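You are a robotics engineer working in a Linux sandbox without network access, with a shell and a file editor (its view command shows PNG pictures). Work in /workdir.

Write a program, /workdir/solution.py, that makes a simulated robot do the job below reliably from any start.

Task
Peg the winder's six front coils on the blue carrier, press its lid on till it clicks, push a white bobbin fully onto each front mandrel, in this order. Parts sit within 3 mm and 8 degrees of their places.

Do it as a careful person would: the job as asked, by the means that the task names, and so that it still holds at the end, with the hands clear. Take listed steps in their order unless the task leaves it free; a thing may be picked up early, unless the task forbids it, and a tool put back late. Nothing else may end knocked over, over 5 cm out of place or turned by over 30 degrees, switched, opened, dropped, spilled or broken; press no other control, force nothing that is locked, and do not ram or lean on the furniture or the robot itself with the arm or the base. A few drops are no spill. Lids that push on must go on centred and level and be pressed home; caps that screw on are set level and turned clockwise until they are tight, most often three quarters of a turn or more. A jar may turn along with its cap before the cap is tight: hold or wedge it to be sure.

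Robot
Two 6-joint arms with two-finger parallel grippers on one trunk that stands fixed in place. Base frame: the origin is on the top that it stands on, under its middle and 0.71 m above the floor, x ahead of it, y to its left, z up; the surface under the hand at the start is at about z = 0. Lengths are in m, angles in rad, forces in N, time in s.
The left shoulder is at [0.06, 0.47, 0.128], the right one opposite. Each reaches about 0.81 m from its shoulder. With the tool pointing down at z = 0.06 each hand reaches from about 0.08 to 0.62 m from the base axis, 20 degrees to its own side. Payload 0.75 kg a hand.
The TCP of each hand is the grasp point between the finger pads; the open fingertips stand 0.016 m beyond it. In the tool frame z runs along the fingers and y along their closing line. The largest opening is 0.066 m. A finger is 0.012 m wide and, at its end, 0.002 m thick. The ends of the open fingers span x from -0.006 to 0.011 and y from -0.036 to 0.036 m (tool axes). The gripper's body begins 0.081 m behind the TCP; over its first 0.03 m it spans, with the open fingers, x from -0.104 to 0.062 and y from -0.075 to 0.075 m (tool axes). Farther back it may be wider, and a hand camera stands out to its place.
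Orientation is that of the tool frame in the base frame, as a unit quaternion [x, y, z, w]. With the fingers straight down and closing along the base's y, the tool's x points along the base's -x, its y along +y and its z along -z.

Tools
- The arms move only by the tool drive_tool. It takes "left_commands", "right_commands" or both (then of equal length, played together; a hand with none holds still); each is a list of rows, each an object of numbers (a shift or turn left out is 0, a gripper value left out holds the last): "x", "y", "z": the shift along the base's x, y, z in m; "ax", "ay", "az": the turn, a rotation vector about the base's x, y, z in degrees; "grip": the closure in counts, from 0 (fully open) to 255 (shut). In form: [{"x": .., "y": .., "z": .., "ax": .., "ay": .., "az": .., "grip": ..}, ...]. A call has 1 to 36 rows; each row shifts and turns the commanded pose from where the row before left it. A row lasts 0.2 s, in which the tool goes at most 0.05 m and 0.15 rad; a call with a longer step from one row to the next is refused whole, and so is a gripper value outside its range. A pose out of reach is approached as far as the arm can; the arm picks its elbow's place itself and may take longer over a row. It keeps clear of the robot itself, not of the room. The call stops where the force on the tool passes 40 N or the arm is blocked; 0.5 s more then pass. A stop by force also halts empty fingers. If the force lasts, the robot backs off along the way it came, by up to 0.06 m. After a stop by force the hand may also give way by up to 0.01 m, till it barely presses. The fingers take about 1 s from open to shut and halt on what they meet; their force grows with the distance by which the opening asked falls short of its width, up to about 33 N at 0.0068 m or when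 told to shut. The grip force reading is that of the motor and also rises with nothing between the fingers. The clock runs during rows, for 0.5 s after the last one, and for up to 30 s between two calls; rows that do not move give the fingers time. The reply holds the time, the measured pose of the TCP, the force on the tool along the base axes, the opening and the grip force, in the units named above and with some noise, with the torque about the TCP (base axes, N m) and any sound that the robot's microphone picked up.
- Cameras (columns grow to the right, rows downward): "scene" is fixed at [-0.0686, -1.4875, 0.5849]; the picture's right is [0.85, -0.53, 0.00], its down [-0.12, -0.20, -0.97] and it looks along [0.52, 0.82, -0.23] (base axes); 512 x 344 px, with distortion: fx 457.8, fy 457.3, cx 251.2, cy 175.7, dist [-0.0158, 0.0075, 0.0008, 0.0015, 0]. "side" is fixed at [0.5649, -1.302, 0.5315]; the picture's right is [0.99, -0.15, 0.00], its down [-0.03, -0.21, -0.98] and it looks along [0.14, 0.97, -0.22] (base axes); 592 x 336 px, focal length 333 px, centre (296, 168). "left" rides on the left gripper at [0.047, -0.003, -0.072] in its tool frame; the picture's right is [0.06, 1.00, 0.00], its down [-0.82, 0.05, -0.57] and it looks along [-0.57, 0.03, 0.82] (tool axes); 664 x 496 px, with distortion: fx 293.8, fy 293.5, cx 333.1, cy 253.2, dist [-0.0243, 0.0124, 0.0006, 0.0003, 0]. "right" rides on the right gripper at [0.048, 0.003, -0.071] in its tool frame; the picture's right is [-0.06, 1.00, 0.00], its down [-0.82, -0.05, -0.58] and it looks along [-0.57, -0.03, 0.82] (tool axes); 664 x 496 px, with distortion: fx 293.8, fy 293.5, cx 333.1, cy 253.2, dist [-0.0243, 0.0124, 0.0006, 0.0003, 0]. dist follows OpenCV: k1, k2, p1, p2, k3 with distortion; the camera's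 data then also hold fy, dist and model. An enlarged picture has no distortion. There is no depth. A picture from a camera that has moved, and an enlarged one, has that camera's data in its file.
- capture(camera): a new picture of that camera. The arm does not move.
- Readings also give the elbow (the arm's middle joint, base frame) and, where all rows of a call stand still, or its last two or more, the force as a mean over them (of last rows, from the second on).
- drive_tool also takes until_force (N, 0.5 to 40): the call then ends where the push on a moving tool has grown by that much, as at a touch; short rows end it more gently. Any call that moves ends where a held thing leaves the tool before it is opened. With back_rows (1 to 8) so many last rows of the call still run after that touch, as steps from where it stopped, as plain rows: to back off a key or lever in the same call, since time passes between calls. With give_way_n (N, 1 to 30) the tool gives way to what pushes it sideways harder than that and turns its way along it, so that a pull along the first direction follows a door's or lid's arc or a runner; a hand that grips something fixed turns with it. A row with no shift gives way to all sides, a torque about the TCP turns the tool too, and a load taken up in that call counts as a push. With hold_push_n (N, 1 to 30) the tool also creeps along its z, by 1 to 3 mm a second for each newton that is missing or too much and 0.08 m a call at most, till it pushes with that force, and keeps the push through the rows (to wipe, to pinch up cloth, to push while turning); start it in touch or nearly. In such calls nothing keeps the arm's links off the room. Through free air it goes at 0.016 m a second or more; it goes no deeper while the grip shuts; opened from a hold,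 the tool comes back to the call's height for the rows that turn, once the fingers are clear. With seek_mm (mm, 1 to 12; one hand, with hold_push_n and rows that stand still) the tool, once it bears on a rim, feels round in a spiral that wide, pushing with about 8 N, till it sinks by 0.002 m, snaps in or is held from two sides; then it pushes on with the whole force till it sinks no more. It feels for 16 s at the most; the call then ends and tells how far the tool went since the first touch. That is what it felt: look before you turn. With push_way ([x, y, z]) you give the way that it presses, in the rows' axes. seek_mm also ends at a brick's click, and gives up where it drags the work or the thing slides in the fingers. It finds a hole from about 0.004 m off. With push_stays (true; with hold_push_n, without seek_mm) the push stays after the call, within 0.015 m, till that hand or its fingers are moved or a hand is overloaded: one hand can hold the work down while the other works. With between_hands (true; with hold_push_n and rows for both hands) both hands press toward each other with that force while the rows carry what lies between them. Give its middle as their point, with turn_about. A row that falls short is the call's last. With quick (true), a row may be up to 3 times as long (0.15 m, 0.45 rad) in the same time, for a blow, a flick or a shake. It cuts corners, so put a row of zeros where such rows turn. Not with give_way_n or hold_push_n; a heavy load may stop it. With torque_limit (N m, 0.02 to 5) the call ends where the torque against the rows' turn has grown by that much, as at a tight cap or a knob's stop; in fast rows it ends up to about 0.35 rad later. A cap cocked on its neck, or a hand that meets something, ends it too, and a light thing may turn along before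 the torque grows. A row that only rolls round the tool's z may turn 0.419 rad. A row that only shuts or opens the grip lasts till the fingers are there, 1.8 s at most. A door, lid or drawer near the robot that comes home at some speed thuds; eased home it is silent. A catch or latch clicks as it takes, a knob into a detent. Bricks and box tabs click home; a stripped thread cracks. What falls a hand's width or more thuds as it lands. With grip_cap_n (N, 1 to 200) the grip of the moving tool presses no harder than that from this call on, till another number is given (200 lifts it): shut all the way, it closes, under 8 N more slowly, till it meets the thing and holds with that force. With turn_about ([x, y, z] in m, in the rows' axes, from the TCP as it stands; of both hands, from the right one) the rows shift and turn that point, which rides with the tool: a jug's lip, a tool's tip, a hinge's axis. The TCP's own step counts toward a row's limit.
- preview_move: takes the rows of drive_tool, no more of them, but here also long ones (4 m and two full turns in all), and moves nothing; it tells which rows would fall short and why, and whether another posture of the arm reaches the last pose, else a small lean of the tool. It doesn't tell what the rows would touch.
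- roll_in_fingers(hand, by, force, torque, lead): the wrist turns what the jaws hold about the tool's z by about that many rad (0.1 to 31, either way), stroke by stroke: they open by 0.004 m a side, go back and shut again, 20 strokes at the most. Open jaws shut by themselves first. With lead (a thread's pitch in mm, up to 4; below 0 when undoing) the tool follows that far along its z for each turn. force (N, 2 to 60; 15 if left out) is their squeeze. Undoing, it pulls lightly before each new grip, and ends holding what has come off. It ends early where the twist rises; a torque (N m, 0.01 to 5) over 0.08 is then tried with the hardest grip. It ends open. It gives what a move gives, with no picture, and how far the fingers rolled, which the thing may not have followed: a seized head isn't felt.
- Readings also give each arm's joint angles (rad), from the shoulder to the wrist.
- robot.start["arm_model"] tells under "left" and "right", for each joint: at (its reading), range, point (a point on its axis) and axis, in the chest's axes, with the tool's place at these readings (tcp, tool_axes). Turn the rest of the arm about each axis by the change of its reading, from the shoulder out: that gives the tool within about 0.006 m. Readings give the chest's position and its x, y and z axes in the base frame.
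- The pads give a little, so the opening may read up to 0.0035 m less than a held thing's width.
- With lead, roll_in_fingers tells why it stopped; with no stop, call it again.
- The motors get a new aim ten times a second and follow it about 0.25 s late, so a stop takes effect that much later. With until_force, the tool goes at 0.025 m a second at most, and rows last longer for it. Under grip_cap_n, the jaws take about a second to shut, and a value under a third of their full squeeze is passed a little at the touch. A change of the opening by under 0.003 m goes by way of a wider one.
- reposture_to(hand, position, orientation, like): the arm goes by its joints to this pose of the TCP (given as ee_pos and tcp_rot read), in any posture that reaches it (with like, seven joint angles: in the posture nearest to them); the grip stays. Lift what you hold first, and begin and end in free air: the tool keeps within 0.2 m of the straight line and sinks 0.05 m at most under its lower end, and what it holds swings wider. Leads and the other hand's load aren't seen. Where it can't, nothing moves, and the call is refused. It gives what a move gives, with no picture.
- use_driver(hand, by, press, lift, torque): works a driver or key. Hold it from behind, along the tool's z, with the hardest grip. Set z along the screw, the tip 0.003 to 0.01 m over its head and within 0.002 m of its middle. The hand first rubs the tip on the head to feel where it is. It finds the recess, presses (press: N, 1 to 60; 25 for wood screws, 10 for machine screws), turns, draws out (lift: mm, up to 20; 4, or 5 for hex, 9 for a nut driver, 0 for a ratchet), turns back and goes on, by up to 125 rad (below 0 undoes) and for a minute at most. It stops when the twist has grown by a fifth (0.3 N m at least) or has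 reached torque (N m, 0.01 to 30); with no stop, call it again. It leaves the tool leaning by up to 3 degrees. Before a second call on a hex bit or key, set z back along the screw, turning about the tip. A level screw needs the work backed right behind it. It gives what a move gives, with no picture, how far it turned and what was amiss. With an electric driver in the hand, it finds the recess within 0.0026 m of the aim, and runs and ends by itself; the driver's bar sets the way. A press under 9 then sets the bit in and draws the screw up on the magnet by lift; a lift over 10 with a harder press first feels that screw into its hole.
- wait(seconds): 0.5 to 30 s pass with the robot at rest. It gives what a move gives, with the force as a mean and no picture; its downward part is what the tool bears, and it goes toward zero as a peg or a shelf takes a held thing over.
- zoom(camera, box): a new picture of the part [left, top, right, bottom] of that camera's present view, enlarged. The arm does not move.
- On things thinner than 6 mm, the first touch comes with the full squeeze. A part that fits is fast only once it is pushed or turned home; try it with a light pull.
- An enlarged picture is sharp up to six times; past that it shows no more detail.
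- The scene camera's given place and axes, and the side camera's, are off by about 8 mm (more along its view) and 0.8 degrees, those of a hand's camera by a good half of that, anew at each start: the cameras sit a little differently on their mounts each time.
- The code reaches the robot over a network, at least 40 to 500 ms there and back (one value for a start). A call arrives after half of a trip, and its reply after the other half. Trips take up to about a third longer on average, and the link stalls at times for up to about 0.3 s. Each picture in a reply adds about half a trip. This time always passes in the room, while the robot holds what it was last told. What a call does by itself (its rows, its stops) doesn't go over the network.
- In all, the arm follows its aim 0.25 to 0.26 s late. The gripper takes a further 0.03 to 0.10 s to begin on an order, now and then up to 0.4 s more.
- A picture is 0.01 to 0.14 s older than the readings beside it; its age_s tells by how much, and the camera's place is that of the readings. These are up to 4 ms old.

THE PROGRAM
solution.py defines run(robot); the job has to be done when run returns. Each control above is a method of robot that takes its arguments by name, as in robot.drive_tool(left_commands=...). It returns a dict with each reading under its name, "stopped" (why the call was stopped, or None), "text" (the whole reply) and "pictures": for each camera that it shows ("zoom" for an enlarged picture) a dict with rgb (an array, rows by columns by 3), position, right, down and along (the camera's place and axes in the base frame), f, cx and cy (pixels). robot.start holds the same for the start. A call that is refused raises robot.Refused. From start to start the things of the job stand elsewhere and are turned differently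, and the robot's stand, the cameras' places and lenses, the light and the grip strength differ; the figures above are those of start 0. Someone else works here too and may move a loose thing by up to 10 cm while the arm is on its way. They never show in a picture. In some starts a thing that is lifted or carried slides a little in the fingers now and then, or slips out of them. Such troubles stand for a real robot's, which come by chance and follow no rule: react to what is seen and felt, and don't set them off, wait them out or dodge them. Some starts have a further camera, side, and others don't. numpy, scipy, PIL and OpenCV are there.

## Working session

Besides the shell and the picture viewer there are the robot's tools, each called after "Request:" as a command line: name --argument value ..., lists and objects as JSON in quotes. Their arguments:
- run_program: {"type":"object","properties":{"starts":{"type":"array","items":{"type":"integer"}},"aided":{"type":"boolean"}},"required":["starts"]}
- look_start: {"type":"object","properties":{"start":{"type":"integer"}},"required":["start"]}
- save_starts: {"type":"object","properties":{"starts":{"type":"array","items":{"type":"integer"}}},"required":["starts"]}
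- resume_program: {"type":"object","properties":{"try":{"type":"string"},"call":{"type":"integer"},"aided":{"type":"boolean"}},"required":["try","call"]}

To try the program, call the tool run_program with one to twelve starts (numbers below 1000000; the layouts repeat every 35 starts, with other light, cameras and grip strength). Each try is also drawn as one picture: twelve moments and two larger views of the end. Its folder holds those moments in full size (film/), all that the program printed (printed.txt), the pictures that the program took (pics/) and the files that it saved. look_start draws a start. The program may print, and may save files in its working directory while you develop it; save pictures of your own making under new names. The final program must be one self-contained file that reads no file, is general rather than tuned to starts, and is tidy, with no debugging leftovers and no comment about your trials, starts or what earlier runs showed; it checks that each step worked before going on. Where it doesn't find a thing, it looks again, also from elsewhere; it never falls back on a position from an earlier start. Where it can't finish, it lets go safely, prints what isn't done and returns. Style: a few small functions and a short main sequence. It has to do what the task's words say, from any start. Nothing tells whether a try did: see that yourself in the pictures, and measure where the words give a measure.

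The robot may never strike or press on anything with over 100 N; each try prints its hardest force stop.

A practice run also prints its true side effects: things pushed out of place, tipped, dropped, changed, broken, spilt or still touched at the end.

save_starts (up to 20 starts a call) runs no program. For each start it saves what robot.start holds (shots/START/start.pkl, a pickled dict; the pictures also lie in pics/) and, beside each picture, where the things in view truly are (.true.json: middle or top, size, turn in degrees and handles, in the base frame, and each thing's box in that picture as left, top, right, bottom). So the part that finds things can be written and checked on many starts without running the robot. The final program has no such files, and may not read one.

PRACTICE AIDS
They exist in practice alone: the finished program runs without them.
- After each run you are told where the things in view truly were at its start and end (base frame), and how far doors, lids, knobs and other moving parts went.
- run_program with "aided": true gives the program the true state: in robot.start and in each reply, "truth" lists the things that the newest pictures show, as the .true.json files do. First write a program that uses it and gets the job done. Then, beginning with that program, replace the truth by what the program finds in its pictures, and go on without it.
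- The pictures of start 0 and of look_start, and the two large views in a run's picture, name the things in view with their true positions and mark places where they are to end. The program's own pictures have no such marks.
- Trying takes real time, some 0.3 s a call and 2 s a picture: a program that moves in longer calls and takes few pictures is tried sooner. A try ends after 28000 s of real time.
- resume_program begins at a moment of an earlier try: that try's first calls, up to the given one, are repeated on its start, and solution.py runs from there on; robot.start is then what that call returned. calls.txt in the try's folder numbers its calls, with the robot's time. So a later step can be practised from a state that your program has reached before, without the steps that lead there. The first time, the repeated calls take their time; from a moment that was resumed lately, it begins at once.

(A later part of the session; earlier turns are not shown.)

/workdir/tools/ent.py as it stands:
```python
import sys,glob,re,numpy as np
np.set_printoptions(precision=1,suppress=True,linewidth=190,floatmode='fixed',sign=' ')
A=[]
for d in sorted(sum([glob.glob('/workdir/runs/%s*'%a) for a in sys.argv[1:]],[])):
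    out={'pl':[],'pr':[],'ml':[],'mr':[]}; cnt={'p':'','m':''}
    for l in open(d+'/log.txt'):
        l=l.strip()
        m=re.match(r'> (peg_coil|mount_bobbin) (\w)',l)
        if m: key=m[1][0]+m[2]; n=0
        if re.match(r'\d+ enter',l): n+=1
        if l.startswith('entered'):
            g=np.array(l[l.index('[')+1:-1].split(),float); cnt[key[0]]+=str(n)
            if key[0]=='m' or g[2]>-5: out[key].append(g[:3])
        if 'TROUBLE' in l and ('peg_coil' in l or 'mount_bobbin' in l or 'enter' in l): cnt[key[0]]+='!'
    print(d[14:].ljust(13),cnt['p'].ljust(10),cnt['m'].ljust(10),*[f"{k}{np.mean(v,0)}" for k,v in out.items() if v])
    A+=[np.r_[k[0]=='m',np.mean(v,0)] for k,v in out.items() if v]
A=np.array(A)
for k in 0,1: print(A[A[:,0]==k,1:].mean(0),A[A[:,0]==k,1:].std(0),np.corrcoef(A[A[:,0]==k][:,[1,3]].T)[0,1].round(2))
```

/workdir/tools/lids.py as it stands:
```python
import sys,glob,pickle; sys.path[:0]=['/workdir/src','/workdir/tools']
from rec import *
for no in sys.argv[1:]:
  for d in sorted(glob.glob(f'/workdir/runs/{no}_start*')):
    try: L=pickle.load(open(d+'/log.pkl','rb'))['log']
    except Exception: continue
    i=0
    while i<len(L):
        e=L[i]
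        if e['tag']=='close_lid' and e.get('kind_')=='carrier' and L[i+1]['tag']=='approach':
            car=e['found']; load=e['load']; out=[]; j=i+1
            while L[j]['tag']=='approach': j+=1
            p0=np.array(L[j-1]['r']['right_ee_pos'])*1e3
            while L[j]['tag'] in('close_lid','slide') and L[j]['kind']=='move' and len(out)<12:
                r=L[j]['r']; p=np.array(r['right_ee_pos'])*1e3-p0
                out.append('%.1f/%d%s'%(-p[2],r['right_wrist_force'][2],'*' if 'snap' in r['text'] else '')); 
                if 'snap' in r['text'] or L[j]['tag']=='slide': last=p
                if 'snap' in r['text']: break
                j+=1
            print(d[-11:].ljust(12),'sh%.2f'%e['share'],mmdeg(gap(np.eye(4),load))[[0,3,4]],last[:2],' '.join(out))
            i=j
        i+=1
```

Request:
run_program --starts '[29,32,200,201,202,203,204,205,206,207,208,209]'

```text
start 29: the program ran to its end; ended at 1055 s after 704 calls; force stops 0; side effects: none; picture: runs/032_start29/film.png
truly, at the start (base frame, m): blue coil carrier middle [0.288, 0.087, 0.013], turned -96.0 degrees; wound coil middle [0.448, 0.124, 0.227], turned -90.0 degrees; wound coil middle [0.448, 0.024, 0.227], turned -90.0 degrees; wound coil middle [0.448, -0.076, 0.227], turned -90.0 degrees; wound coil middle [0.448, -0.176, 0.227], turned -90.0 degrees; wound coil middle [0.448, -0.276, 0.227], turned -90.0 degrees; wound coil middle [0.448, -0.376, 0.227], turned -90.0 degrees; clear carrier lid middle [0.224, -0.08, 0.024], turned -91.0 degrees; wound coil middle [0.685, 0.124, 0.297], turned -90.0 degrees; wound coil middle [0.685, 0.024, 0.297], turned -90.0 degrees; wound coil middle [0.685, -0.076, 0.297], turned -90.0 degrees; wound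 coil middle [0.685, -0.176, 0.297], turned -90.0 degrees; wound coil middle [0.685, -0.276, 0.297], turned -90.0 degrees; wound coil middle [0.685, -0.376, 0.297], turned -90.0 degrees; white bobbin middle [0.285, -0.367, 0.019], turned -115.0 degrees; white bobbin middle [0.266, -0.407, 0.019], turned -115.0 degrees
truly, at the end (base frame, m): blue coil carrier middle [0.21, 0.056, 0.013], turned -92.0 degrees; wound coil middle [0.233, 0.099, 0.021], turned -92.0 degrees; wound coil middle [0.191, 0.101, 0.021], turned -93.0 degrees; wound coil middle [0.231, 0.055, 0.021], turned -91.0 degrees; wound coil middle [0.189, 0.057, 0.021], turned -92.0 degrees; wound coil middle [0.229, 0.011, 0.021], turned -91.0 degrees; wound coil middle [0.187, 0.013, 0.021], turned -92.0 degrees; clear carrier lid middle [0.21, 0.056, 0.03], turned -92.0 degrees; wound coil middle [0.685, 0.124, 0.297], turned -90.0 degrees; wound coil middle [0.685, 0.024, 0.297], turned -90.0 degrees; wound coil middle [0.685, -0.076, 0.297], turned -90.0 degrees; wound coil middle [0.685, -0.176, 0.297], turned -90.0 degrees; wound coil middle [0.685, -0.276, 0.297], turned -90.0 degrees; wound coil middle [0.685, -0.376, 0.297], turned -90.0 degrees; white bobbin middle [0.449, 0.124, 0.227], turned -90.0 degrees; white bobbin middle [0.449, 0.024, 0.227], turned -90.0 degrees

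start 32: the program ran to its end; ended at 953 s after 595 calls; force stops 0; side effects: none; picture: runs/032_start32/film.png
truly, at the start (base frame, m): blue coil carrier middle [0.306, 0.092, 0.013], turned -104.0 degrees; wound coil middle [0.448, 0.124, 0.227], turned -90.0 degrees; wound coil middle [0.448, 0.024, 0.227], turned -90.0 degrees; wound coil middle [0.448, -0.076, 0.227], turned -90.0 degrees; wound coil middle [0.448, -0.176, 0.227], turned -90.0 degrees; wound coil middle [0.448, -0.276, 0.227], turned -90.0 degrees; wound coil middle [0.448, -0.376, 0.227], turned -90.0 degrees; clear carrier lid middle [0.215, -0.079, 0.024], turned -80.0 degrees; wound coil middle [0.685, 0.124, 0.297], turned -90.0 degrees; wound coil middle [0.685, 0.024, 0.297], turned -90.0 degrees; wound coil middle [0.685, -0.076, 0.297], turned -90.0 degrees; wound coil middle [0.685, -0.176, 0.297], turned -90.0 degrees; wound coil middle [0.685, -0.276, 0.297], turned -90.0 degrees; wound coil middle [0.685, -0.376, 0.297], turned -90.0 degrees; white bobbin middle [0.265, -0.332, 0.019], turned -93.0 degrees; white bobbin middle [0.262, -0.375, 0.019], turned -93.0 degrees
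truly, at the end (base frame, m): blue coil carrier middle [0.202, 0.054, 0.013], turned -88.0 degrees; wound coil middle [0.221, 0.098, 0.021], turned -87.0 degrees; wound coil middle [0.179, 0.096, 0.021], turned -87.0 degrees; wound coil middle [0.223, 0.054, 0.021], turned -87.0 degrees; wound coil middle [0.181, 0.053, 0.021], turned -87.0 degrees; wound coil middle [0.224, 0.01, 0.021], turned -87.0 degrees; wound coil middle [0.182, 0.008, 0.021], turned -88.0 degrees; clear carrier lid middle [0.202, 0.054, 0.03], turned -88.0 degrees; wound coil middle [0.685, 0.124, 0.297], turned -90.0 degrees; wound coil middle [0.685, 0.024, 0.297], turned -90.0 degrees; wound coil middle [0.685, -0.076, 0.297], turned -90.0 degrees; wound coil middle [0.685, -0.176, 0.297], turned -90.0 degrees; wound coil middle [0.685, -0.276, 0.297], turned -90.0 degrees; wound coil middle [0.685, -0.376, 0.297], turned -90.0 degrees; white bobbin middle [0.449, -0.376, 0.227], turned -90.0 degrees; white bobbin middle [0.449, 0.124, 0.227], turned -90.0 degrees

start 200: the program ran to its end; ended at 1030 s after 618 calls; force stops 0; side effects: none; picture: runs/032_start200/film.png
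truly, at the start (base frame, m): blue coil carrier middle [0.239, 0.083, 0.013], turned -90.0 degrees; wound coil middle [0.448, 0.124, 0.227], turned -90.0 degrees; wound coil middle [0.448, 0.024, 0.227], turned -90.0 degrees; wound coil middle [0.448, -0.076, 0.227], turned -90.0 degrees; wound coil middle [0.448, -0.176, 0.227], turned -90.0 degrees; wound coil middle [0.448, -0.276, 0.227], turned -90.0 degrees; wound coil middle [0.448, -0.376, 0.227], turned -90.0 degrees; clear carrier lid middle [0.302, -0.079, 0.024], turned -97.0 degrees; wound coil middle [0.685, 0.124, 0.297], turned -90.0 degrees; wound coil middle [0.685, 0.024, 0.297], turned -90.0 degrees; wound coil middle [0.685, -0.076, 0.297], turned -90.0 degrees; wound coil middle [0.685, -0.176, 0.297], turned -90.0 degrees; wound coil middle [0.685, -0.276, 0.297], turned -90.0 degrees; wound coil middle [0.685, -0.376, 0.297], turned -90.0 degrees; white bobbin middle [0.268, -0.325, 0.019], turned -60.0 degrees; white bobbin middle [0.29, -0.363, 0.019], turned -60.0 degrees
truly, at the end (base frame, m): blue coil carrier middle [0.206, 0.055, 0.013], turned -90.0 degrees; wound coil middle [0.227, 0.099, 0.021], turned -89.0 degrees; wound coil middle [0.185, 0.098, 0.021], turned -90.0 degrees; wound coil middle [0.228, 0.055, 0.021], turned -89.0 degrees; wound coil middle [0.185, 0.054, 0.021], turned -90.0 degrees; wound coil middle [0.228, 0.011, 0.021], turned -90.0 degrees; wound coil middle [0.185, 0.01, 0.021], turned -90.0 degrees; clear carrier lid middle [0.206, 0.055, 0.03], turned -90.0 degrees; wound coil middle [0.685, 0.124, 0.297], turned -90.0 degrees; wound coil middle [0.685, 0.024, 0.297], turned -90.0 degrees; wound coil middle [0.685, -0.076, 0.297], turned -90.0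 degrees; wound coil middle [0.685, -0.176, 0.297], turned -90.0 degrees; wound coil middle [0.685, -0.276, 0.297], turned -90.0 degrees; wound coil middle [0.685, -0.376, 0.297], turned -90.0 degrees; white bobbin middle [0.449, -0.276, 0.227], turned -90.0 degrees; white bobbin middle [0.449, 0.024, 0.227], turned -90.0 degrees

start 201: the program ran to its end; ended at 802 s after 556 calls; force stops 0; side effects: none; picture: runs/032_start201/film.png
truly, at the start (base frame, m): blue coil carrier middle [0.241, 0.089, 0.013], turned -85.0 degrees; wound coil middle [0.448, 0.124, 0.227], turned -90.0 degrees; wound coil middle [0.448, 0.024, 0.227], turned -90.0 degrees; wound coil middle [0.448, -0.076, 0.227], turned -90.0 degrees; wound coil middle [0.448, -0.176, 0.227], turned -90.0 degrees; wound coil middle [0.448, -0.276, 0.227], turned -90.0 degrees; wound coil middle [0.448, -0.376, 0.227], turned -90.0 degrees; clear carrier lid middle [0.291, -0.074, 0.024], turned -84.0 degrees; wound coil middle [0.685, -0.076, 0.297], turned -90.0 degrees; wound coil middle [0.685, -0.176, 0.297], turned -90.0 degrees; wound coil middle [0.685, -0.276, 0.297], turned -90.0 degrees; wound coil middle [0.685, -0.376, 0.297], turned -90.0 degrees; white bobbin middle [0.308, -0.342, 0.019], turned -99.0 degrees; white bobbin middle [0.302, -0.385, 0.019], turned -99.0 degrees; white bobbin middle [0.295, -0.429, 0.019], turned -99.0 degrees; white bobbin middle [0.267, -0.335, 0.019], turned -99.0 degrees
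truly, at the end (base frame, m): blue coil carrier middle [0.207, 0.053, 0.013], turned -90.0 degrees; wound coil middle [0.227, 0.097, 0.021], turned -89.0 degrees; wound coil middle [0.186, 0.097, 0.021], turned -90.0 degrees; wound coil middle [0.228, 0.053, 0.021], turned -90.0 degrees; wound coil middle [0.186, 0.053, 0.021], turned -91.0 degrees; wound coil middle [0.228, 0.009, 0.021], turned -91.0 degrees; wound coil middle [0.186, 0.009, 0.021], turned -89.0 degrees; clear carrier lid middle [0.207, 0.053, 0.03], turned -90.0 degrees; wound coil middle [0.685, -0.076, 0.297], turned -90.0 degrees; wound coil middle [0.685, -0.176, 0.297], turned -90.0 degrees; wound coil middle [0.685, -0.276, 0.297], turned -90.0 degrees; wound coil middle [0.685, -0.376, 0.297], turned -90.0 degrees; white bobbin middle [0.449, 0.124, 0.227], turned -90.0 degrees; white bobbin middle [0.449, 0.024, 0.227], turned -90.0 degrees; white bobbin middle [0.449, -0.376, 0.227], turned -90.0 degrees; white bobbin middle [0.449, -0.276, 0.227], turned -90.0 degrees

start 202: the program ran to its end; ended at 1073 s after 641 calls; force stops 0; side effects: none; picture: runs/032_start202/film.png
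truly, at the start (base frame, m): blue coil carrier middle [0.292, 0.088, 0.013], turned -90.0 degrees; wound coil middle [0.448, 0.124, 0.227], turned -90.0 degrees; wound coil middle [0.448, 0.024, 0.227], turned -90.0 degrees; wound coil middle [0.448, -0.076, 0.227], turned -90.0 degrees; wound coil middle [0.448, -0.176, 0.227], turned -90.0 degrees; wound coil middle [0.448, -0.276, 0.227], turned -90.0 degrees; wound coil middle [0.448, -0.376, 0.227], turned -90.0 degrees; clear carrier lid middle [0.292, -0.08, 0.024], turned -91.0 degrees; wound coil middle [0.685, 0.124, 0.297], turned -90.0 degrees; wound coil middle [0.685, 0.024, 0.297], turned -90.0 degrees; wound coil middle [0.685, -0.076, 0.297], turned -90.0 degrees; wound coil middle [0.685, -0.176, 0.297], turned -90.0 degrees; wound coil middle [0.685, -0.276, 0.297], turned -90.0 degrees; wound coil middle [0.685, -0.376, 0.297], turned -90.0 degrees; white bobbin middle [0.289, -0.319, 0.019], turned -105.0 degrees; white bobbin middle [0.278, -0.362, 0.019], turned -105.0 degrees
truly, at the end (base frame, m): blue coil carrier middle [0.202, 0.055, 0.013], turned -89.0 degrees; wound coil middle [0.222, 0.1, 0.021], turned -89.0 degrees; wound coil middle [0.18, 0.099, 0.021], turned -88.0 degrees; wound coil middle [0.223, 0.056, 0.021], turned -88.0 degrees; wound coil middle [0.181, 0.055, 0.021], turned -88.0 degrees; wound coil middle [0.224, 0.012, 0.021], turned -89.0 degrees; wound coil middle [0.182, 0.011, 0.021], turned -88.0 degrees; clear carrier lid middle [0.202, 0.055, 0.03], turned -89.0 degrees; wound coil middle [0.685, 0.124, 0.297], turned -90.0 degrees; wound coil middle [0.685, 0.024, 0.297], turned -90.0 degrees; wound coil middle [0.685, -0.076, 0.297], turned -90.0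 degrees; wound coil middle [0.685, -0.176, 0.297], turned -90.0 degrees; wound coil middle [0.685, -0.276, 0.297], turned -90.0 degrees; wound coil middle [0.685, -0.376, 0.297], turned -90.0 degrees; white bobbin middle [0.449, 0.124, 0.227], turned -90.0 degrees; white bobbin middle [0.449, 0.024, 0.227], turned -90.0 degrees

start 203: the program ran to its end; ended at 1013 s after 679 calls; force stops 0; side effects: none; picture: runs/032_start203/film.png
truly, at the start (base frame, m): blue coil carrier middle [0.169, 0.049, 0.013], turned -82.0 degrees; wound coil middle [0.398, 0.074, 0.227], turned -90.0 degrees; wound coil middle [0.398, -0.026, 0.227], turned -90.0 degrees; wound coil middle [0.398, -0.126, 0.227], turned -90.0 degrees; wound coil middle [0.398, -0.226, 0.227], turned -90.0 degrees; wound coil middle [0.398, -0.326, 0.227], turned -90.0 degrees; wound coil middle [0.398, -0.426, 0.227], turned -90.0 degrees; clear carrier lid middle [0.197, -0.117, 0.024], turned -82.0 degrees; wound coil middle [0.635, 0.074, 0.297], turned -90.0 degrees; wound coil middle [0.635, -0.026, 0.297], turned -90.0 degrees; wound coil middle [0.635, -0.126, 0.297], turned -90.0 degrees; wound coil middle [0.635, -0.226, 0.297], turned -90.0 degrees; wound coil middle [0.635, -0.326, 0.297], turned -90.0 degrees; wound coil middle [0.635, -0.426, 0.297], turned -90.0 degrees; white bobbin middle [0.22, -0.38, 0.019], turned -69.0 degrees; white bobbin middle [0.236, -0.421, 0.019], turned -69.0 degrees
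truly, at the end (base frame, m): blue coil carrier middle [0.202, 0.055, 0.013], turned -88.0 degrees; wound coil middle [0.221, 0.1, 0.021], turned -88.0 degrees; wound coil middle [0.179, 0.098, 0.021], turned -88.0 degrees; wound coil middle [0.223, 0.056, 0.021], turned -88.0 degrees; wound coil middle [0.181, 0.054, 0.021], turned -88.0 degrees; wound coil middle [0.224, 0.012, 0.021], turned -87.0 degrees; wound coil middle [0.182, 0.011, 0.021], turned -88.0 degrees; clear carrier lid middle [0.202, 0.055, 0.03], turned -88.0 degrees; wound coil middle [0.635, 0.074, 0.297], turned -90.0 degrees; wound coil middle [0.635, -0.026, 0.297], turned -90.0 degrees; wound coil middle [0.635, -0.126, 0.297], turned -90.0 degrees; wound coil middle [0.635, -0.226, 0.297], turned -90.0 degrees; wound coil middle [0.635, -0.326, 0.297], turned -90.0 degrees; wound coil middle [0.635, -0.426, 0.297], turned -90.0 degrees; white bobbin middle [0.399, -0.326, 0.227], turned -90.0 degrees; white bobbin middle [0.399, -0.026, 0.227], turned -90.0 degrees

start 204: the program ran to its end; ended at 909 s after 686 calls; force stops 0; side effects: none; picture: runs/032_start204/film.png
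truly, at the start (base frame, m): blue coil carrier middle [0.288, 0.087, 0.013], turned -96.0 degrees; wound coil middle [0.448, 0.124, 0.227], turned -90.0 degrees; wound coil middle [0.448, 0.024, 0.227], turned -90.0 degrees; wound coil middle [0.448, -0.076, 0.227], turned -90.0 degrees; wound coil middle [0.448, -0.176, 0.227], turned -90.0 degrees; wound coil middle [0.448, -0.276, 0.227], turned -90.0 degrees; wound coil middle [0.448, -0.376, 0.227], turned -90.0 degrees; clear carrier lid middle [0.224, -0.08, 0.024], turned -91.0 degrees; wound coil middle [0.685, 0.124, 0.297], turned -90.0 degrees; wound coil middle [0.685, 0.024, 0.297], turned -90.0 degrees; wound coil middle [0.685, -0.076, 0.297], turned -90.0 degrees; wound coil middle [0.685, -0.176, 0.297], turned -90.0 degrees; wound coil middle [0.685, -0.276, 0.297], turned -90.0 degrees; wound coil middle [0.685, -0.376, 0.297], turned -90.0 degrees; white bobbin middle [0.285, -0.367, 0.019], turned -115.0 degrees; white bobbin middle [0.266, -0.407, 0.019], turned -115.0 degrees
truly, at the end (base frame, m): blue coil carrier middle [0.2, 0.052, 0.013], turned -92.0 degrees; wound coil middle [0.223, 0.095, 0.021], turned -92.0 degrees; wound coil middle [0.181, 0.097, 0.021], turned -93.0 degrees; wound coil middle [0.221, 0.052, 0.021], turned -92.0 degrees; wound coil middle [0.18, 0.053, 0.021], turned -91.0 degrees; wound coil middle [0.22, 0.008, 0.021], turned -91.0 degrees; wound coil middle [0.178, 0.009, 0.021], turned -92.0 degrees; clear carrier lid middle [0.2, 0.052, 0.03], turned -92.0 degrees; wound coil middle [0.685, 0.124, 0.297], turned -90.0 degrees; wound coil middle [0.685, 0.024, 0.297], turned -90.0 degrees; wound coil middle [0.685, -0.076, 0.297], turned -90.0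 degrees; wound coil middle [0.685, -0.176, 0.297], turned -90.0 degrees; wound coil middle [0.685, -0.276, 0.297], turned -90.0 degrees; wound coil middle [0.685, -0.376, 0.297], turned -90.0 degrees; white bobbin middle [0.449, 0.124, 0.227], turned -90.0 degrees; white bobbin middle [0.449, 0.024, 0.227], turned -90.0 degrees

start 205: the program ran to its end; ended at 757 s after 575 calls; force stops 0; side effects: none; picture: runs/032_start205/film.png
truly, at the start (base frame, m): blue coil carrier middle [0.256, 0.09, 0.013], turned -86.0 degrees; wound coil middle [0.448, 0.124, 0.227], turned -90.0 degrees; wound coil middle [0.448, 0.024, 0.227], turned -90.0 degrees; wound coil middle [0.448, -0.076, 0.227], turned -90.0 degrees; wound coil middle [0.448, -0.176, 0.227], turned -90.0 degrees; wound coil middle [0.448, -0.276, 0.227], turned -90.0 degrees; wound coil middle [0.448, -0.376, 0.227], turned -90.0 degrees; clear carrier lid middle [0.249, -0.077, 0.024], turned -85.0 degrees; wound coil middle [0.685, 0.124, 0.297], turned -90.0 degrees; wound coil middle [0.685, 0.024, 0.297], turned -90.0 degrees; wound coil middle [0.685, -0.076, 0.297], turned -90.0 degrees; wound coil middle [0.685, -0.176, 0.297], turned -90.0 degrees; wound coil middle [0.685, -0.276, 0.297], turned -90.0 degrees; wound coil middle [0.685, -0.376, 0.297], turned -90.0 degrees; white bobbin middle [0.278, -0.343, 0.019], turned -84.0 degrees; white bobbin middle [0.282, -0.387, 0.019], turned -84.0 degrees
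truly, at the end (base frame, m): blue coil carrier middle [0.206, 0.059, 0.013], turned -90.0 degrees; wound coil middle [0.227, 0.103, 0.021], turned -89.0 degrees; wound coil middle [0.185, 0.103, 0.021], turned -89.0 degrees; wound coil middle [0.227, 0.059, 0.021], turned -90.0 degrees; wound coil middle [0.185, 0.059, 0.021], turned -90.0 degrees; wound coil middle [0.228, 0.015, 0.021], turned -90.0 degrees; wound coil middle [0.186, 0.015, 0.021], turned -90.0 degrees; clear carrier lid middle [0.206, 0.059, 0.03], turned -90.0 degrees; wound coil middle [0.685, 0.124, 0.297], turned -90.0 degrees; wound coil middle [0.685, 0.024, 0.297], turned -90.0 degrees; wound coil middle [0.685, -0.076, 0.297], turned -90.0 degrees; wound coil middle [0.685, -0.176, 0.297], turned -90.0 degrees; wound coil middle [0.685, -0.276, 0.297], turned -90.0 degrees; wound coil middle [0.685, -0.376, 0.297], turned -90.0 degrees; white bobbin middle [0.449, -0.376, 0.227], turned -90.0 degrees; white bobbin middle [0.449, 0.024, 0.227], turned -90.0 degrees

start 206: the program ran to its end; ended at 1192 s after 734 calls; force stops 0; side effects: none; picture: runs/032_start206/film.png
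truly, at the start (base frame, m): blue coil carrier middle [0.246, 0.018, 0.013], turned -93.0 degrees; wound coil middle [0.398, 0.074, 0.227], turned -90.0 degrees; wound coil middle [0.398, -0.026, 0.227], turned -90.0 degrees; wound coil middle [0.398, -0.126, 0.227], turned -90.0 degrees; wound coil middle [0.398, -0.226, 0.227], turned -90.0 degrees; wound coil middle [0.398, -0.326, 0.227], turned -90.0 degrees; wound coil middle [0.398, -0.426, 0.227], turned -90.0 degrees; clear carrier lid middle [0.213, -0.123, 0.024], turned 175.0 degrees; wound coil middle [0.635, -0.026, 0.297], turned -90.0 degrees; wound coil middle [0.635, -0.126, 0.297], turned -90.0 degrees; wound coil middle [0.635, -0.226, 0.297], turned -90.0 degrees; wound coil middle [0.635, -0.326, 0.297], turned -90.0 degrees; wound coil middle [0.635, -0.426, 0.297], turned -90.0 degrees; white bobbin middle [0.221, -0.371, 0.019], turned -72.0 degrees; white bobbin middle [0.235, -0.413, 0.019], turned -72.0 degrees; white bobbin middle [0.248, -0.455, 0.019], turned -72.0 degrees
truly, at the end (base frame, m): blue coil carrier middle [0.197, 0.044, 0.013], turned -86.0 degrees; wound coil middle [0.173, 0.086, 0.021], turned -86.0 degrees; wound coil middle [0.218, 0.045, 0.021], turned -87.0 degrees; wound coil middle [0.176, 0.042, 0.021], turned -86.0 degrees; wound coil middle [0.221, 0.001, 0.021], turned -87.0 degrees; wound coil middle [0.179, -0.002, 0.021], turned -86.0 degrees; clear carrier lid middle [0.197, 0.044, 0.03], turned 94.0 degrees; wound coil middle [0.635, 0.074, 0.297], turned -90.0 degrees; wound coil middle [0.635, -0.026, 0.297], turned -90.0 degrees; wound coil middle [0.635, -0.126, 0.297], turned -90.0 degrees; wound coil middle [0.635, -0.226, 0.297], turned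 -90.0 degrees; wound coil middle [0.635, -0.326, 0.297], turned -90.0 degrees; wound coil middle [0.635, -0.426, 0.297], turned -90.0 degrees; white bobbin middle [0.399, -0.326, 0.227], turned -90.0 degrees; white bobbin middle [0.399, -0.026, 0.227], turned -90.0 degrees; white bobbin middle [0.399, 0.074, 0.227], turned -90.0 degrees

start 207: the program ran to its end; ended at 950 s after 611 calls; force stops 0; side effects: none; picture: runs/032_start207/film.png
truly, at the start (base frame, m): blue coil carrier middle [0.306, 0.092, 0.013], turned -104.0 degrees; wound coil middle [0.448, 0.124, 0.227], turned -90.0 degrees; wound coil middle [0.448, 0.024, 0.227], turned -90.0 degrees; wound coil middle [0.448, -0.076, 0.227], turned -90.0 degrees; wound coil middle [0.448, -0.176, 0.227], turned -90.0 degrees; wound coil middle [0.448, -0.276, 0.227], turned -90.0 degrees; wound coil middle [0.448, -0.376, 0.227], turned -90.0 degrees; clear carrier lid middle [0.215, -0.079, 0.024], turned -80.0 degrees; wound coil middle [0.685, 0.124, 0.297], turned -90.0 degrees; wound coil middle [0.685, 0.024, 0.297], turned -90.0 degrees; wound coil middle [0.685, -0.076, 0.297], turned -90.0 degrees; wound coil middle [0.685, -0.176, 0.297], turned -90.0 degrees; wound coil middle [0.685, -0.276, 0.297], turned -90.0 degrees; wound coil middle [0.685, -0.376, 0.297], turned -90.0 degrees; white bobbin middle [0.265, -0.331, 0.019], turned -93.0 degrees; white bobbin middle [0.262, -0.375, 0.019], turned -93.0 degrees
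truly, at the end (base frame, m): blue coil carrier middle [0.198, 0.053, 0.013], turned -88.0 degrees; wound coil middle [0.175, 0.096, 0.021], turned -88.0 degrees; wound coil middle [0.219, 0.054, 0.021], turned -88.0 degrees; wound coil middle [0.177, 0.052, 0.021], turned -88.0 degrees; wound coil middle [0.221, 0.01, 0.021], turned -88.0 degrees; wound coil middle [0.179, 0.008, 0.021], turned -88.0 degrees; clear carrier lid middle [0.198, 0.053, 0.03], turned -88.0 degrees; wound coil middle [0.685, 0.124, 0.297], turned -90.0 degrees; wound coil middle [0.685, 0.024, 0.297], turned -90.0 degrees; wound coil middle [0.685, -0.076, 0.297], turned -90.0 degrees; wound coil middle [0.685, -0.176, 0.297], turned -90.0 degrees; wound coil middle [0.685, -0.276, 0.297], turned -90.0 degrees; wound coil middle [0.685, -0.376, 0.297], turned -90.0 degrees; white bobbin middle [0.449, -0.376, 0.227], turned -90.0 degrees; white bobbin middle [0.449, 0.124, 0.227], turned -90.0 degrees; white bobbin middle [0.449, 0.024, 0.227], turned -90.0 degrees

start 208: the program ran to its end; ended at 856 s after 632 calls; force stops 0; side effects: none; picture: runs/032_start208/film.png
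truly, at the start (base frame, m): blue coil carrier middle [0.236, 0.093, 0.013], turned -110.0 degrees; wound coil middle [0.448, 0.124, 0.227], turned -90.0 degrees; wound coil middle [0.448, 0.024, 0.227], turned -90.0 degrees; wound coil middle [0.448, -0.076, 0.227], turned -90.0 degrees; wound coil middle [0.448, -0.176, 0.227], turned -90.0 degrees; wound coil middle [0.448, -0.276, 0.227], turned -90.0 degrees; wound coil middle [0.448, -0.376, 0.227], turned -90.0 degrees; clear carrier lid middle [0.258, -0.082, 0.024], turned -93.0 degrees; wound coil middle [0.685, 0.124, 0.297], turned -90.0 degrees; wound coil middle [0.685, 0.024, 0.297], turned -90.0 degrees; wound coil middle [0.685, -0.076, 0.297], turned -90.0 degrees; wound coil middle [0.685, -0.176, 0.297], turned -90.0 degrees; wound coil middle [0.685, -0.276, 0.297], turned -90.0 degrees; wound coil middle [0.685, -0.376, 0.297], turned -90.0 degrees; white bobbin middle [0.283, -0.321, 0.019], turned -87.0 degrees; white bobbin middle [0.286, -0.365, 0.019], turned -87.0 degrees
truly, at the end (base frame, m): blue coil carrier middle [0.204, 0.057, 0.013], turned -88.0 degrees; wound coil middle [0.223, 0.102, 0.021], turned -88.0 degrees; wound coil middle [0.182, 0.1, 0.021], turned -88.0 degrees; wound coil middle [0.225, 0.058, 0.021], turned -88.0 degrees; wound coil middle [0.183, 0.056, 0.021], turned -88.0 degrees; wound coil middle [0.226, 0.014, 0.021], turned -88.0 degrees; wound coil middle [0.185, 0.012, 0.021], turned -87.0 degrees; clear carrier lid middle [0.204, 0.057, 0.03], turned -88.0 degrees; wound coil middle [0.685, 0.124, 0.297], turned -90.0 degrees; wound coil middle [0.685, 0.024, 0.297], turned -90.0 degrees; wound coil middle [0.685, -0.076, 0.297], turned -90.0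 degrees; wound coil middle [0.685, -0.176, 0.297], turned -90.0 degrees; wound coil middle [0.685, -0.276, 0.297], turned -90.0 degrees; wound coil middle [0.685, -0.376, 0.297], turned -90.0 degrees; white bobbin middle [0.449, -0.376, 0.227], turned -90.0 degrees; white bobbin middle [0.449, 0.024, 0.227], turned -90.0 degrees

start 209: the program ran to its end; ended at 1049 s after 699 calls; force stops 0; side effects: none; picture: runs/032_start209/film.png
truly, at the start (base frame, m): blue coil carrier middle [0.255, 0.098, 0.013], turned -89.0 degrees; wound coil middle [0.398, 0.124, 0.227], turned -90.0 degrees; wound coil middle [0.398, 0.024, 0.227], turned -90.0 degrees; wound coil middle [0.398, -0.076, 0.227], turned -90.0 degrees; wound coil middle [0.398, -0.176, 0.227], turned -90.0 degrees; wound coil middle [0.398, -0.276, 0.227], turned -90.0 degrees; wound coil middle [0.398, -0.376, 0.227], turned -90.0 degrees; clear carrier lid middle [0.243, -0.086, 0.024], turned -155.0 degrees; wound coil middle [0.635, 0.124, 0.297], turned -90.0 degrees; wound coil middle [0.635, 0.024, 0.297], turned -90.0 degrees; wound coil middle [0.635, -0.076, 0.297], turned -90.0 degrees; wound coil middle [0.635, -0.176, 0.297], turned -90.0 degrees; wound coil middle [0.635, -0.276, 0.297], turned -90.0 degrees; wound coil middle [0.635, -0.376, 0.297], turned -90.0 degrees; white bobbin middle [0.242, -0.343, 0.019], turned -67.0 degrees; white bobbin middle [0.259, -0.383, 0.019], turned -67.0 degrees
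truly, at the end (base frame, m): blue coil carrier middle [0.203, 0.059, 0.013], turned -90.0 degrees; wound coil middle [0.224, 0.104, 0.021], turned -90.0 degrees; wound coil middle [0.183, 0.103, 0.021], turned -90.0 degrees; wound coil middle [0.224, 0.06, 0.021], turned -90.0 degrees; wound coil middle [0.182, 0.059, 0.021], turned -89.0 degrees; wound coil middle [0.224, 0.015, 0.021], turned -89.0 degrees; wound coil middle [0.183, 0.016, 0.021], turned -90.0 degrees; clear carrier lid middle [0.203, 0.059, 0.03], turned -90.0 degrees; wound coil middle [0.635, 0.124, 0.297], turned -90.0 degrees; wound coil middle [0.635, 0.024, 0.297], turned -90.0 degrees; wound coil middle [0.635, -0.076, 0.297], turned -90.0 degrees; wound coil middle [0.635, -0.176, 0.297], turned -90.0 degrees; wound coil middle [0.635, -0.276, 0.297], turned -90.0 degrees; wound coil middle [0.635, -0.376, 0.297], turned -90.0 degrees; white bobbin middle [0.399, -0.376, 0.227], turned -90.0 degrees; white bobbin middle [0.399, 0.024, 0.227], turned -90.0 degrees
```

```bash
cd /workdir; cat tools/tr.sh; tools/tr.sh 032 120 8; grep -l Stopped runs/032_*/log.txt; python tools/ent.py 032; for d in runs/032_*; do echo -n "${d:9} "; awk '/> close_lid/{f=1} f' $d/log.txt | grep "part on" | sed 's/.*\[//' | awk '{printf "%s ", $3}'; echo; done; python tools/lids.py 032
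```

```text
#!/bin/bash
# troubles per run
for d in /workdir/runs/$1_start*; do echo "== $(basename $d) grip $(grep -m1 ' lift ' $d/log.txt | awk '{for(i=1;i<=NF;i++) if($i=="w") print $(i+2)}') $(grep -E '^[0-9]+ ' $d/log.txt | tail -1 | awk '{print $1}') calls"; grep -E "TROUBLE|Error|^Stopped|thud|left the tool" $d/log.txt | sed 's/^ *//; s/!! TROUBLE //; s/| .*hand): /| /; s/ where it was expected//' | cut -c1-${2:-110} | head -${3:-8}; done
== 032_start200 grip 24.3 618 calls
== 032_start201 grip 33.1 556 calls
== 032_start202 grip 32.3 641 calls
== 032_start203 grip 32.6 679 calls
== 032_start204 grip 31.2 686 calls
at 27 in grab : the lid was not seen | 
== 032_start205 grip 32.7 575 calls
== 032_start206 grip 32.5 734 calls
at 643 in enter : a bobbin did not find its pin | the force on the tool changed by as muc
== 032_start207 grip 31.9 611 calls
at 566 in mount_bobbin : a bobbin did not go onto its mandrel | 
== 032_start208 grip 23.1 632 calls
at 21 in grab : the lid was not seen | 
== 032_start209 grip 22.7 699 calls
at 536 in mount_bobbin : a bobbin did not go onto its mandrel | 
at 610 in mount_bobbin : a bobbin did not go onto its mandrel | 
== 032_start29 grip 21.8 704 calls
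== 032_start32 grip 23.3 595 calls
032_start200  211111     111131     pl[ 0.6 -0.2  1.4] pr[-0.6  0.3 -0.1] ml[  0.0  -0.1 -13.2] mr[ -1.0  -0.0 -12.8]
032_start201  111111     111111     pl[-0.8  0.3  1.2] pr[-0.2  0.6 -0.2] ml[ -1.1  -0.5 -13.9] mr[ -0.1   0.6 -13.2]
032_start202  111111     1143111    pl[-0.2 -0.7  0.2] pr[ 0.3  1.1  0.2] ml[  0.2   0.1 -13.4] mr[ -2.1   0.2 -13.6]
032_start203  111111     121111     pl[ 0.6  0.5  0.1] pr[-0.0  0.2 -0.2] ml[ -0.2  -0.4 -13.9] mr[ -0.1   0.2 -13.4]
032_start204  111153     142123     pl[ 0.0 -0.6  2.1] pr[ 0.7  0.1 -0.2] ml[ -0.2   0.1 -14.1] mr[ -1.8  -0.6 -13.9]
032_start205  111111     111111     pl[-0.7 -0.2  0.9] pr[-0.5  0.8  0.2] ml[ -0.2   0.1 -13.6] mr[ -0.5   0.2 -13.5]
032_start206  111121     1143!44    pl[ 0.1 -0.4  1.7] pr[ 0.3  0.7  0.1] ml[ -0.2  -0.2 -13.4] mr[ -1.5   0.7 -13.6]
032_start207  111121     211112!1   pl[-0.3 -1.1  0.8] pr[-0.2  0.8 -0.4] ml[ -1.2  -0.3 -13.4] mr[ -0.3  -0.0 -13.7]
032_start208  112113     132111     pl[ 0.1  0.7  2.0] pr[-0.7  0.4  0.2] ml[ -0.8  -0.2 -15.0] mr[ -1.1  -0.2 -13.6]
032_start209  115131     3321!11!11 pl[-0.5 -0.2  1.4] pr[-0.6 -0.3 -0.6] ml[ -1.4  -0.3 -13.9] mr[ -0.4   0.1 -14.4]
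032_start29   111121     111131111  pl[ 0.5 -0.4  1.0] pr[-0.7 -0.1 -0.3] ml[  0.3  -0.2 -14.1] mr[ -2.7  -0.3 -13.3]
032_start32   111111     121231     pl[-1.0 -0.9  1.6] pr[-0.6  0.0 -0.9] ml[ -0.9  -0.3 -14.1] mr[ -0.8  -0.2 -13.7]
[-0.2  0.1  0.5] [ 0.5  0.6  0.8] 0.1
[ -0.8  -0.1 -13.7] [ 0.7  0.3  0.4] -0.08
start200 -0.5 0.7 0.4 0.5 0.1 0.6 
start201 1.2 0.9 1.3 0.9 1.2 0.9 
start202 0.7 0.4 0.9 1.3 0.8 0.8 
start203 0.6 0.6 0.2 0.4 0.2 0.1 
start204 0.1 0.4 -0.1 -0.3 -0.2 -0.2 
start205 0.2 0.4 0.4 0.1 0.3 -0.6 
start206 0.2 0.6 0.6 0.5 0.4 -0.5 
start207 0.7 0.1 0.5 0.1 -0.3 0.4 
start208 0. 0.4 0.4 0.2 0. 0.5 
start209 0.6 0.8 -0.3 2.6 0. -0.3 
start29 0.7 0.1 0.6 0.8 0.7 0.5 
start32 0.5 0.4 0.6 0.4 -0.2 1. 
32_start200  sh0.64 [ 1.6 -2.1 -0.8] [0.8 1.2] 4.3/0 6.2/2 9.2/16 10.2/12*
32_start201  sh0.68 [ 2.1 -0.1 -0.8] [ 1.2 -0.8] 6.5/1 7.0/2 10.5/14*
32_start202  sh0.70 [ 3.9  0.7 -0.3] [ 0.5 -0.5] 5.8/0 6.8/4 9.7/17*
32_start203  sh0.65 [ 3.   1.1 -1. ] [ 0.6 -0.4] 7.4/0 8.6/0 10.6/15 11.5/17*
32_start204  sh0.65 [-0.7 -0.2 -1.5] [0.  0.1] 5.8/1 7.3/1 9.1/14 10.2/14*
32_start205  sh0.67 [ 3.4 -0.8 -1. ] [ 1.6 -0.6] 2.2/7 3.0/7 4.1/19*
32_start206  sh0.65 [ 4.6  0.  -0.5] [-0.1  0.4] 4.2/2 5.2/3 7.1/17*
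32_start207  sh0.63 [-0.9 -0.1 -1.3] [-0.6  0.8] 5.0/0 5.8/1 8.8/13*
32_start208  sh0.61 [ 1.8 -0.7 -1.3] [ 1.1 -0.8] 5.6/1 8.0/0 11.9/11 11.9/14 12.6/17*
32_start209  sh0.57 [ 2.1  1.8 -1.2] [ 0.6 -0.7] 5.4/0 6.3/3 9.1/17*
032_start29  sh0.69 [-0.1 -0.6 -1.3] [1.3 0.2] 5.4/0 6.0/2 9.0/16 9.9/15*
032_start32  sh0.66 [ 0.7 -0.7 -1.2] [1.6 0.2] 5.8/1 7.4/3 9.3/14 9.5/16 10.3/17*
```

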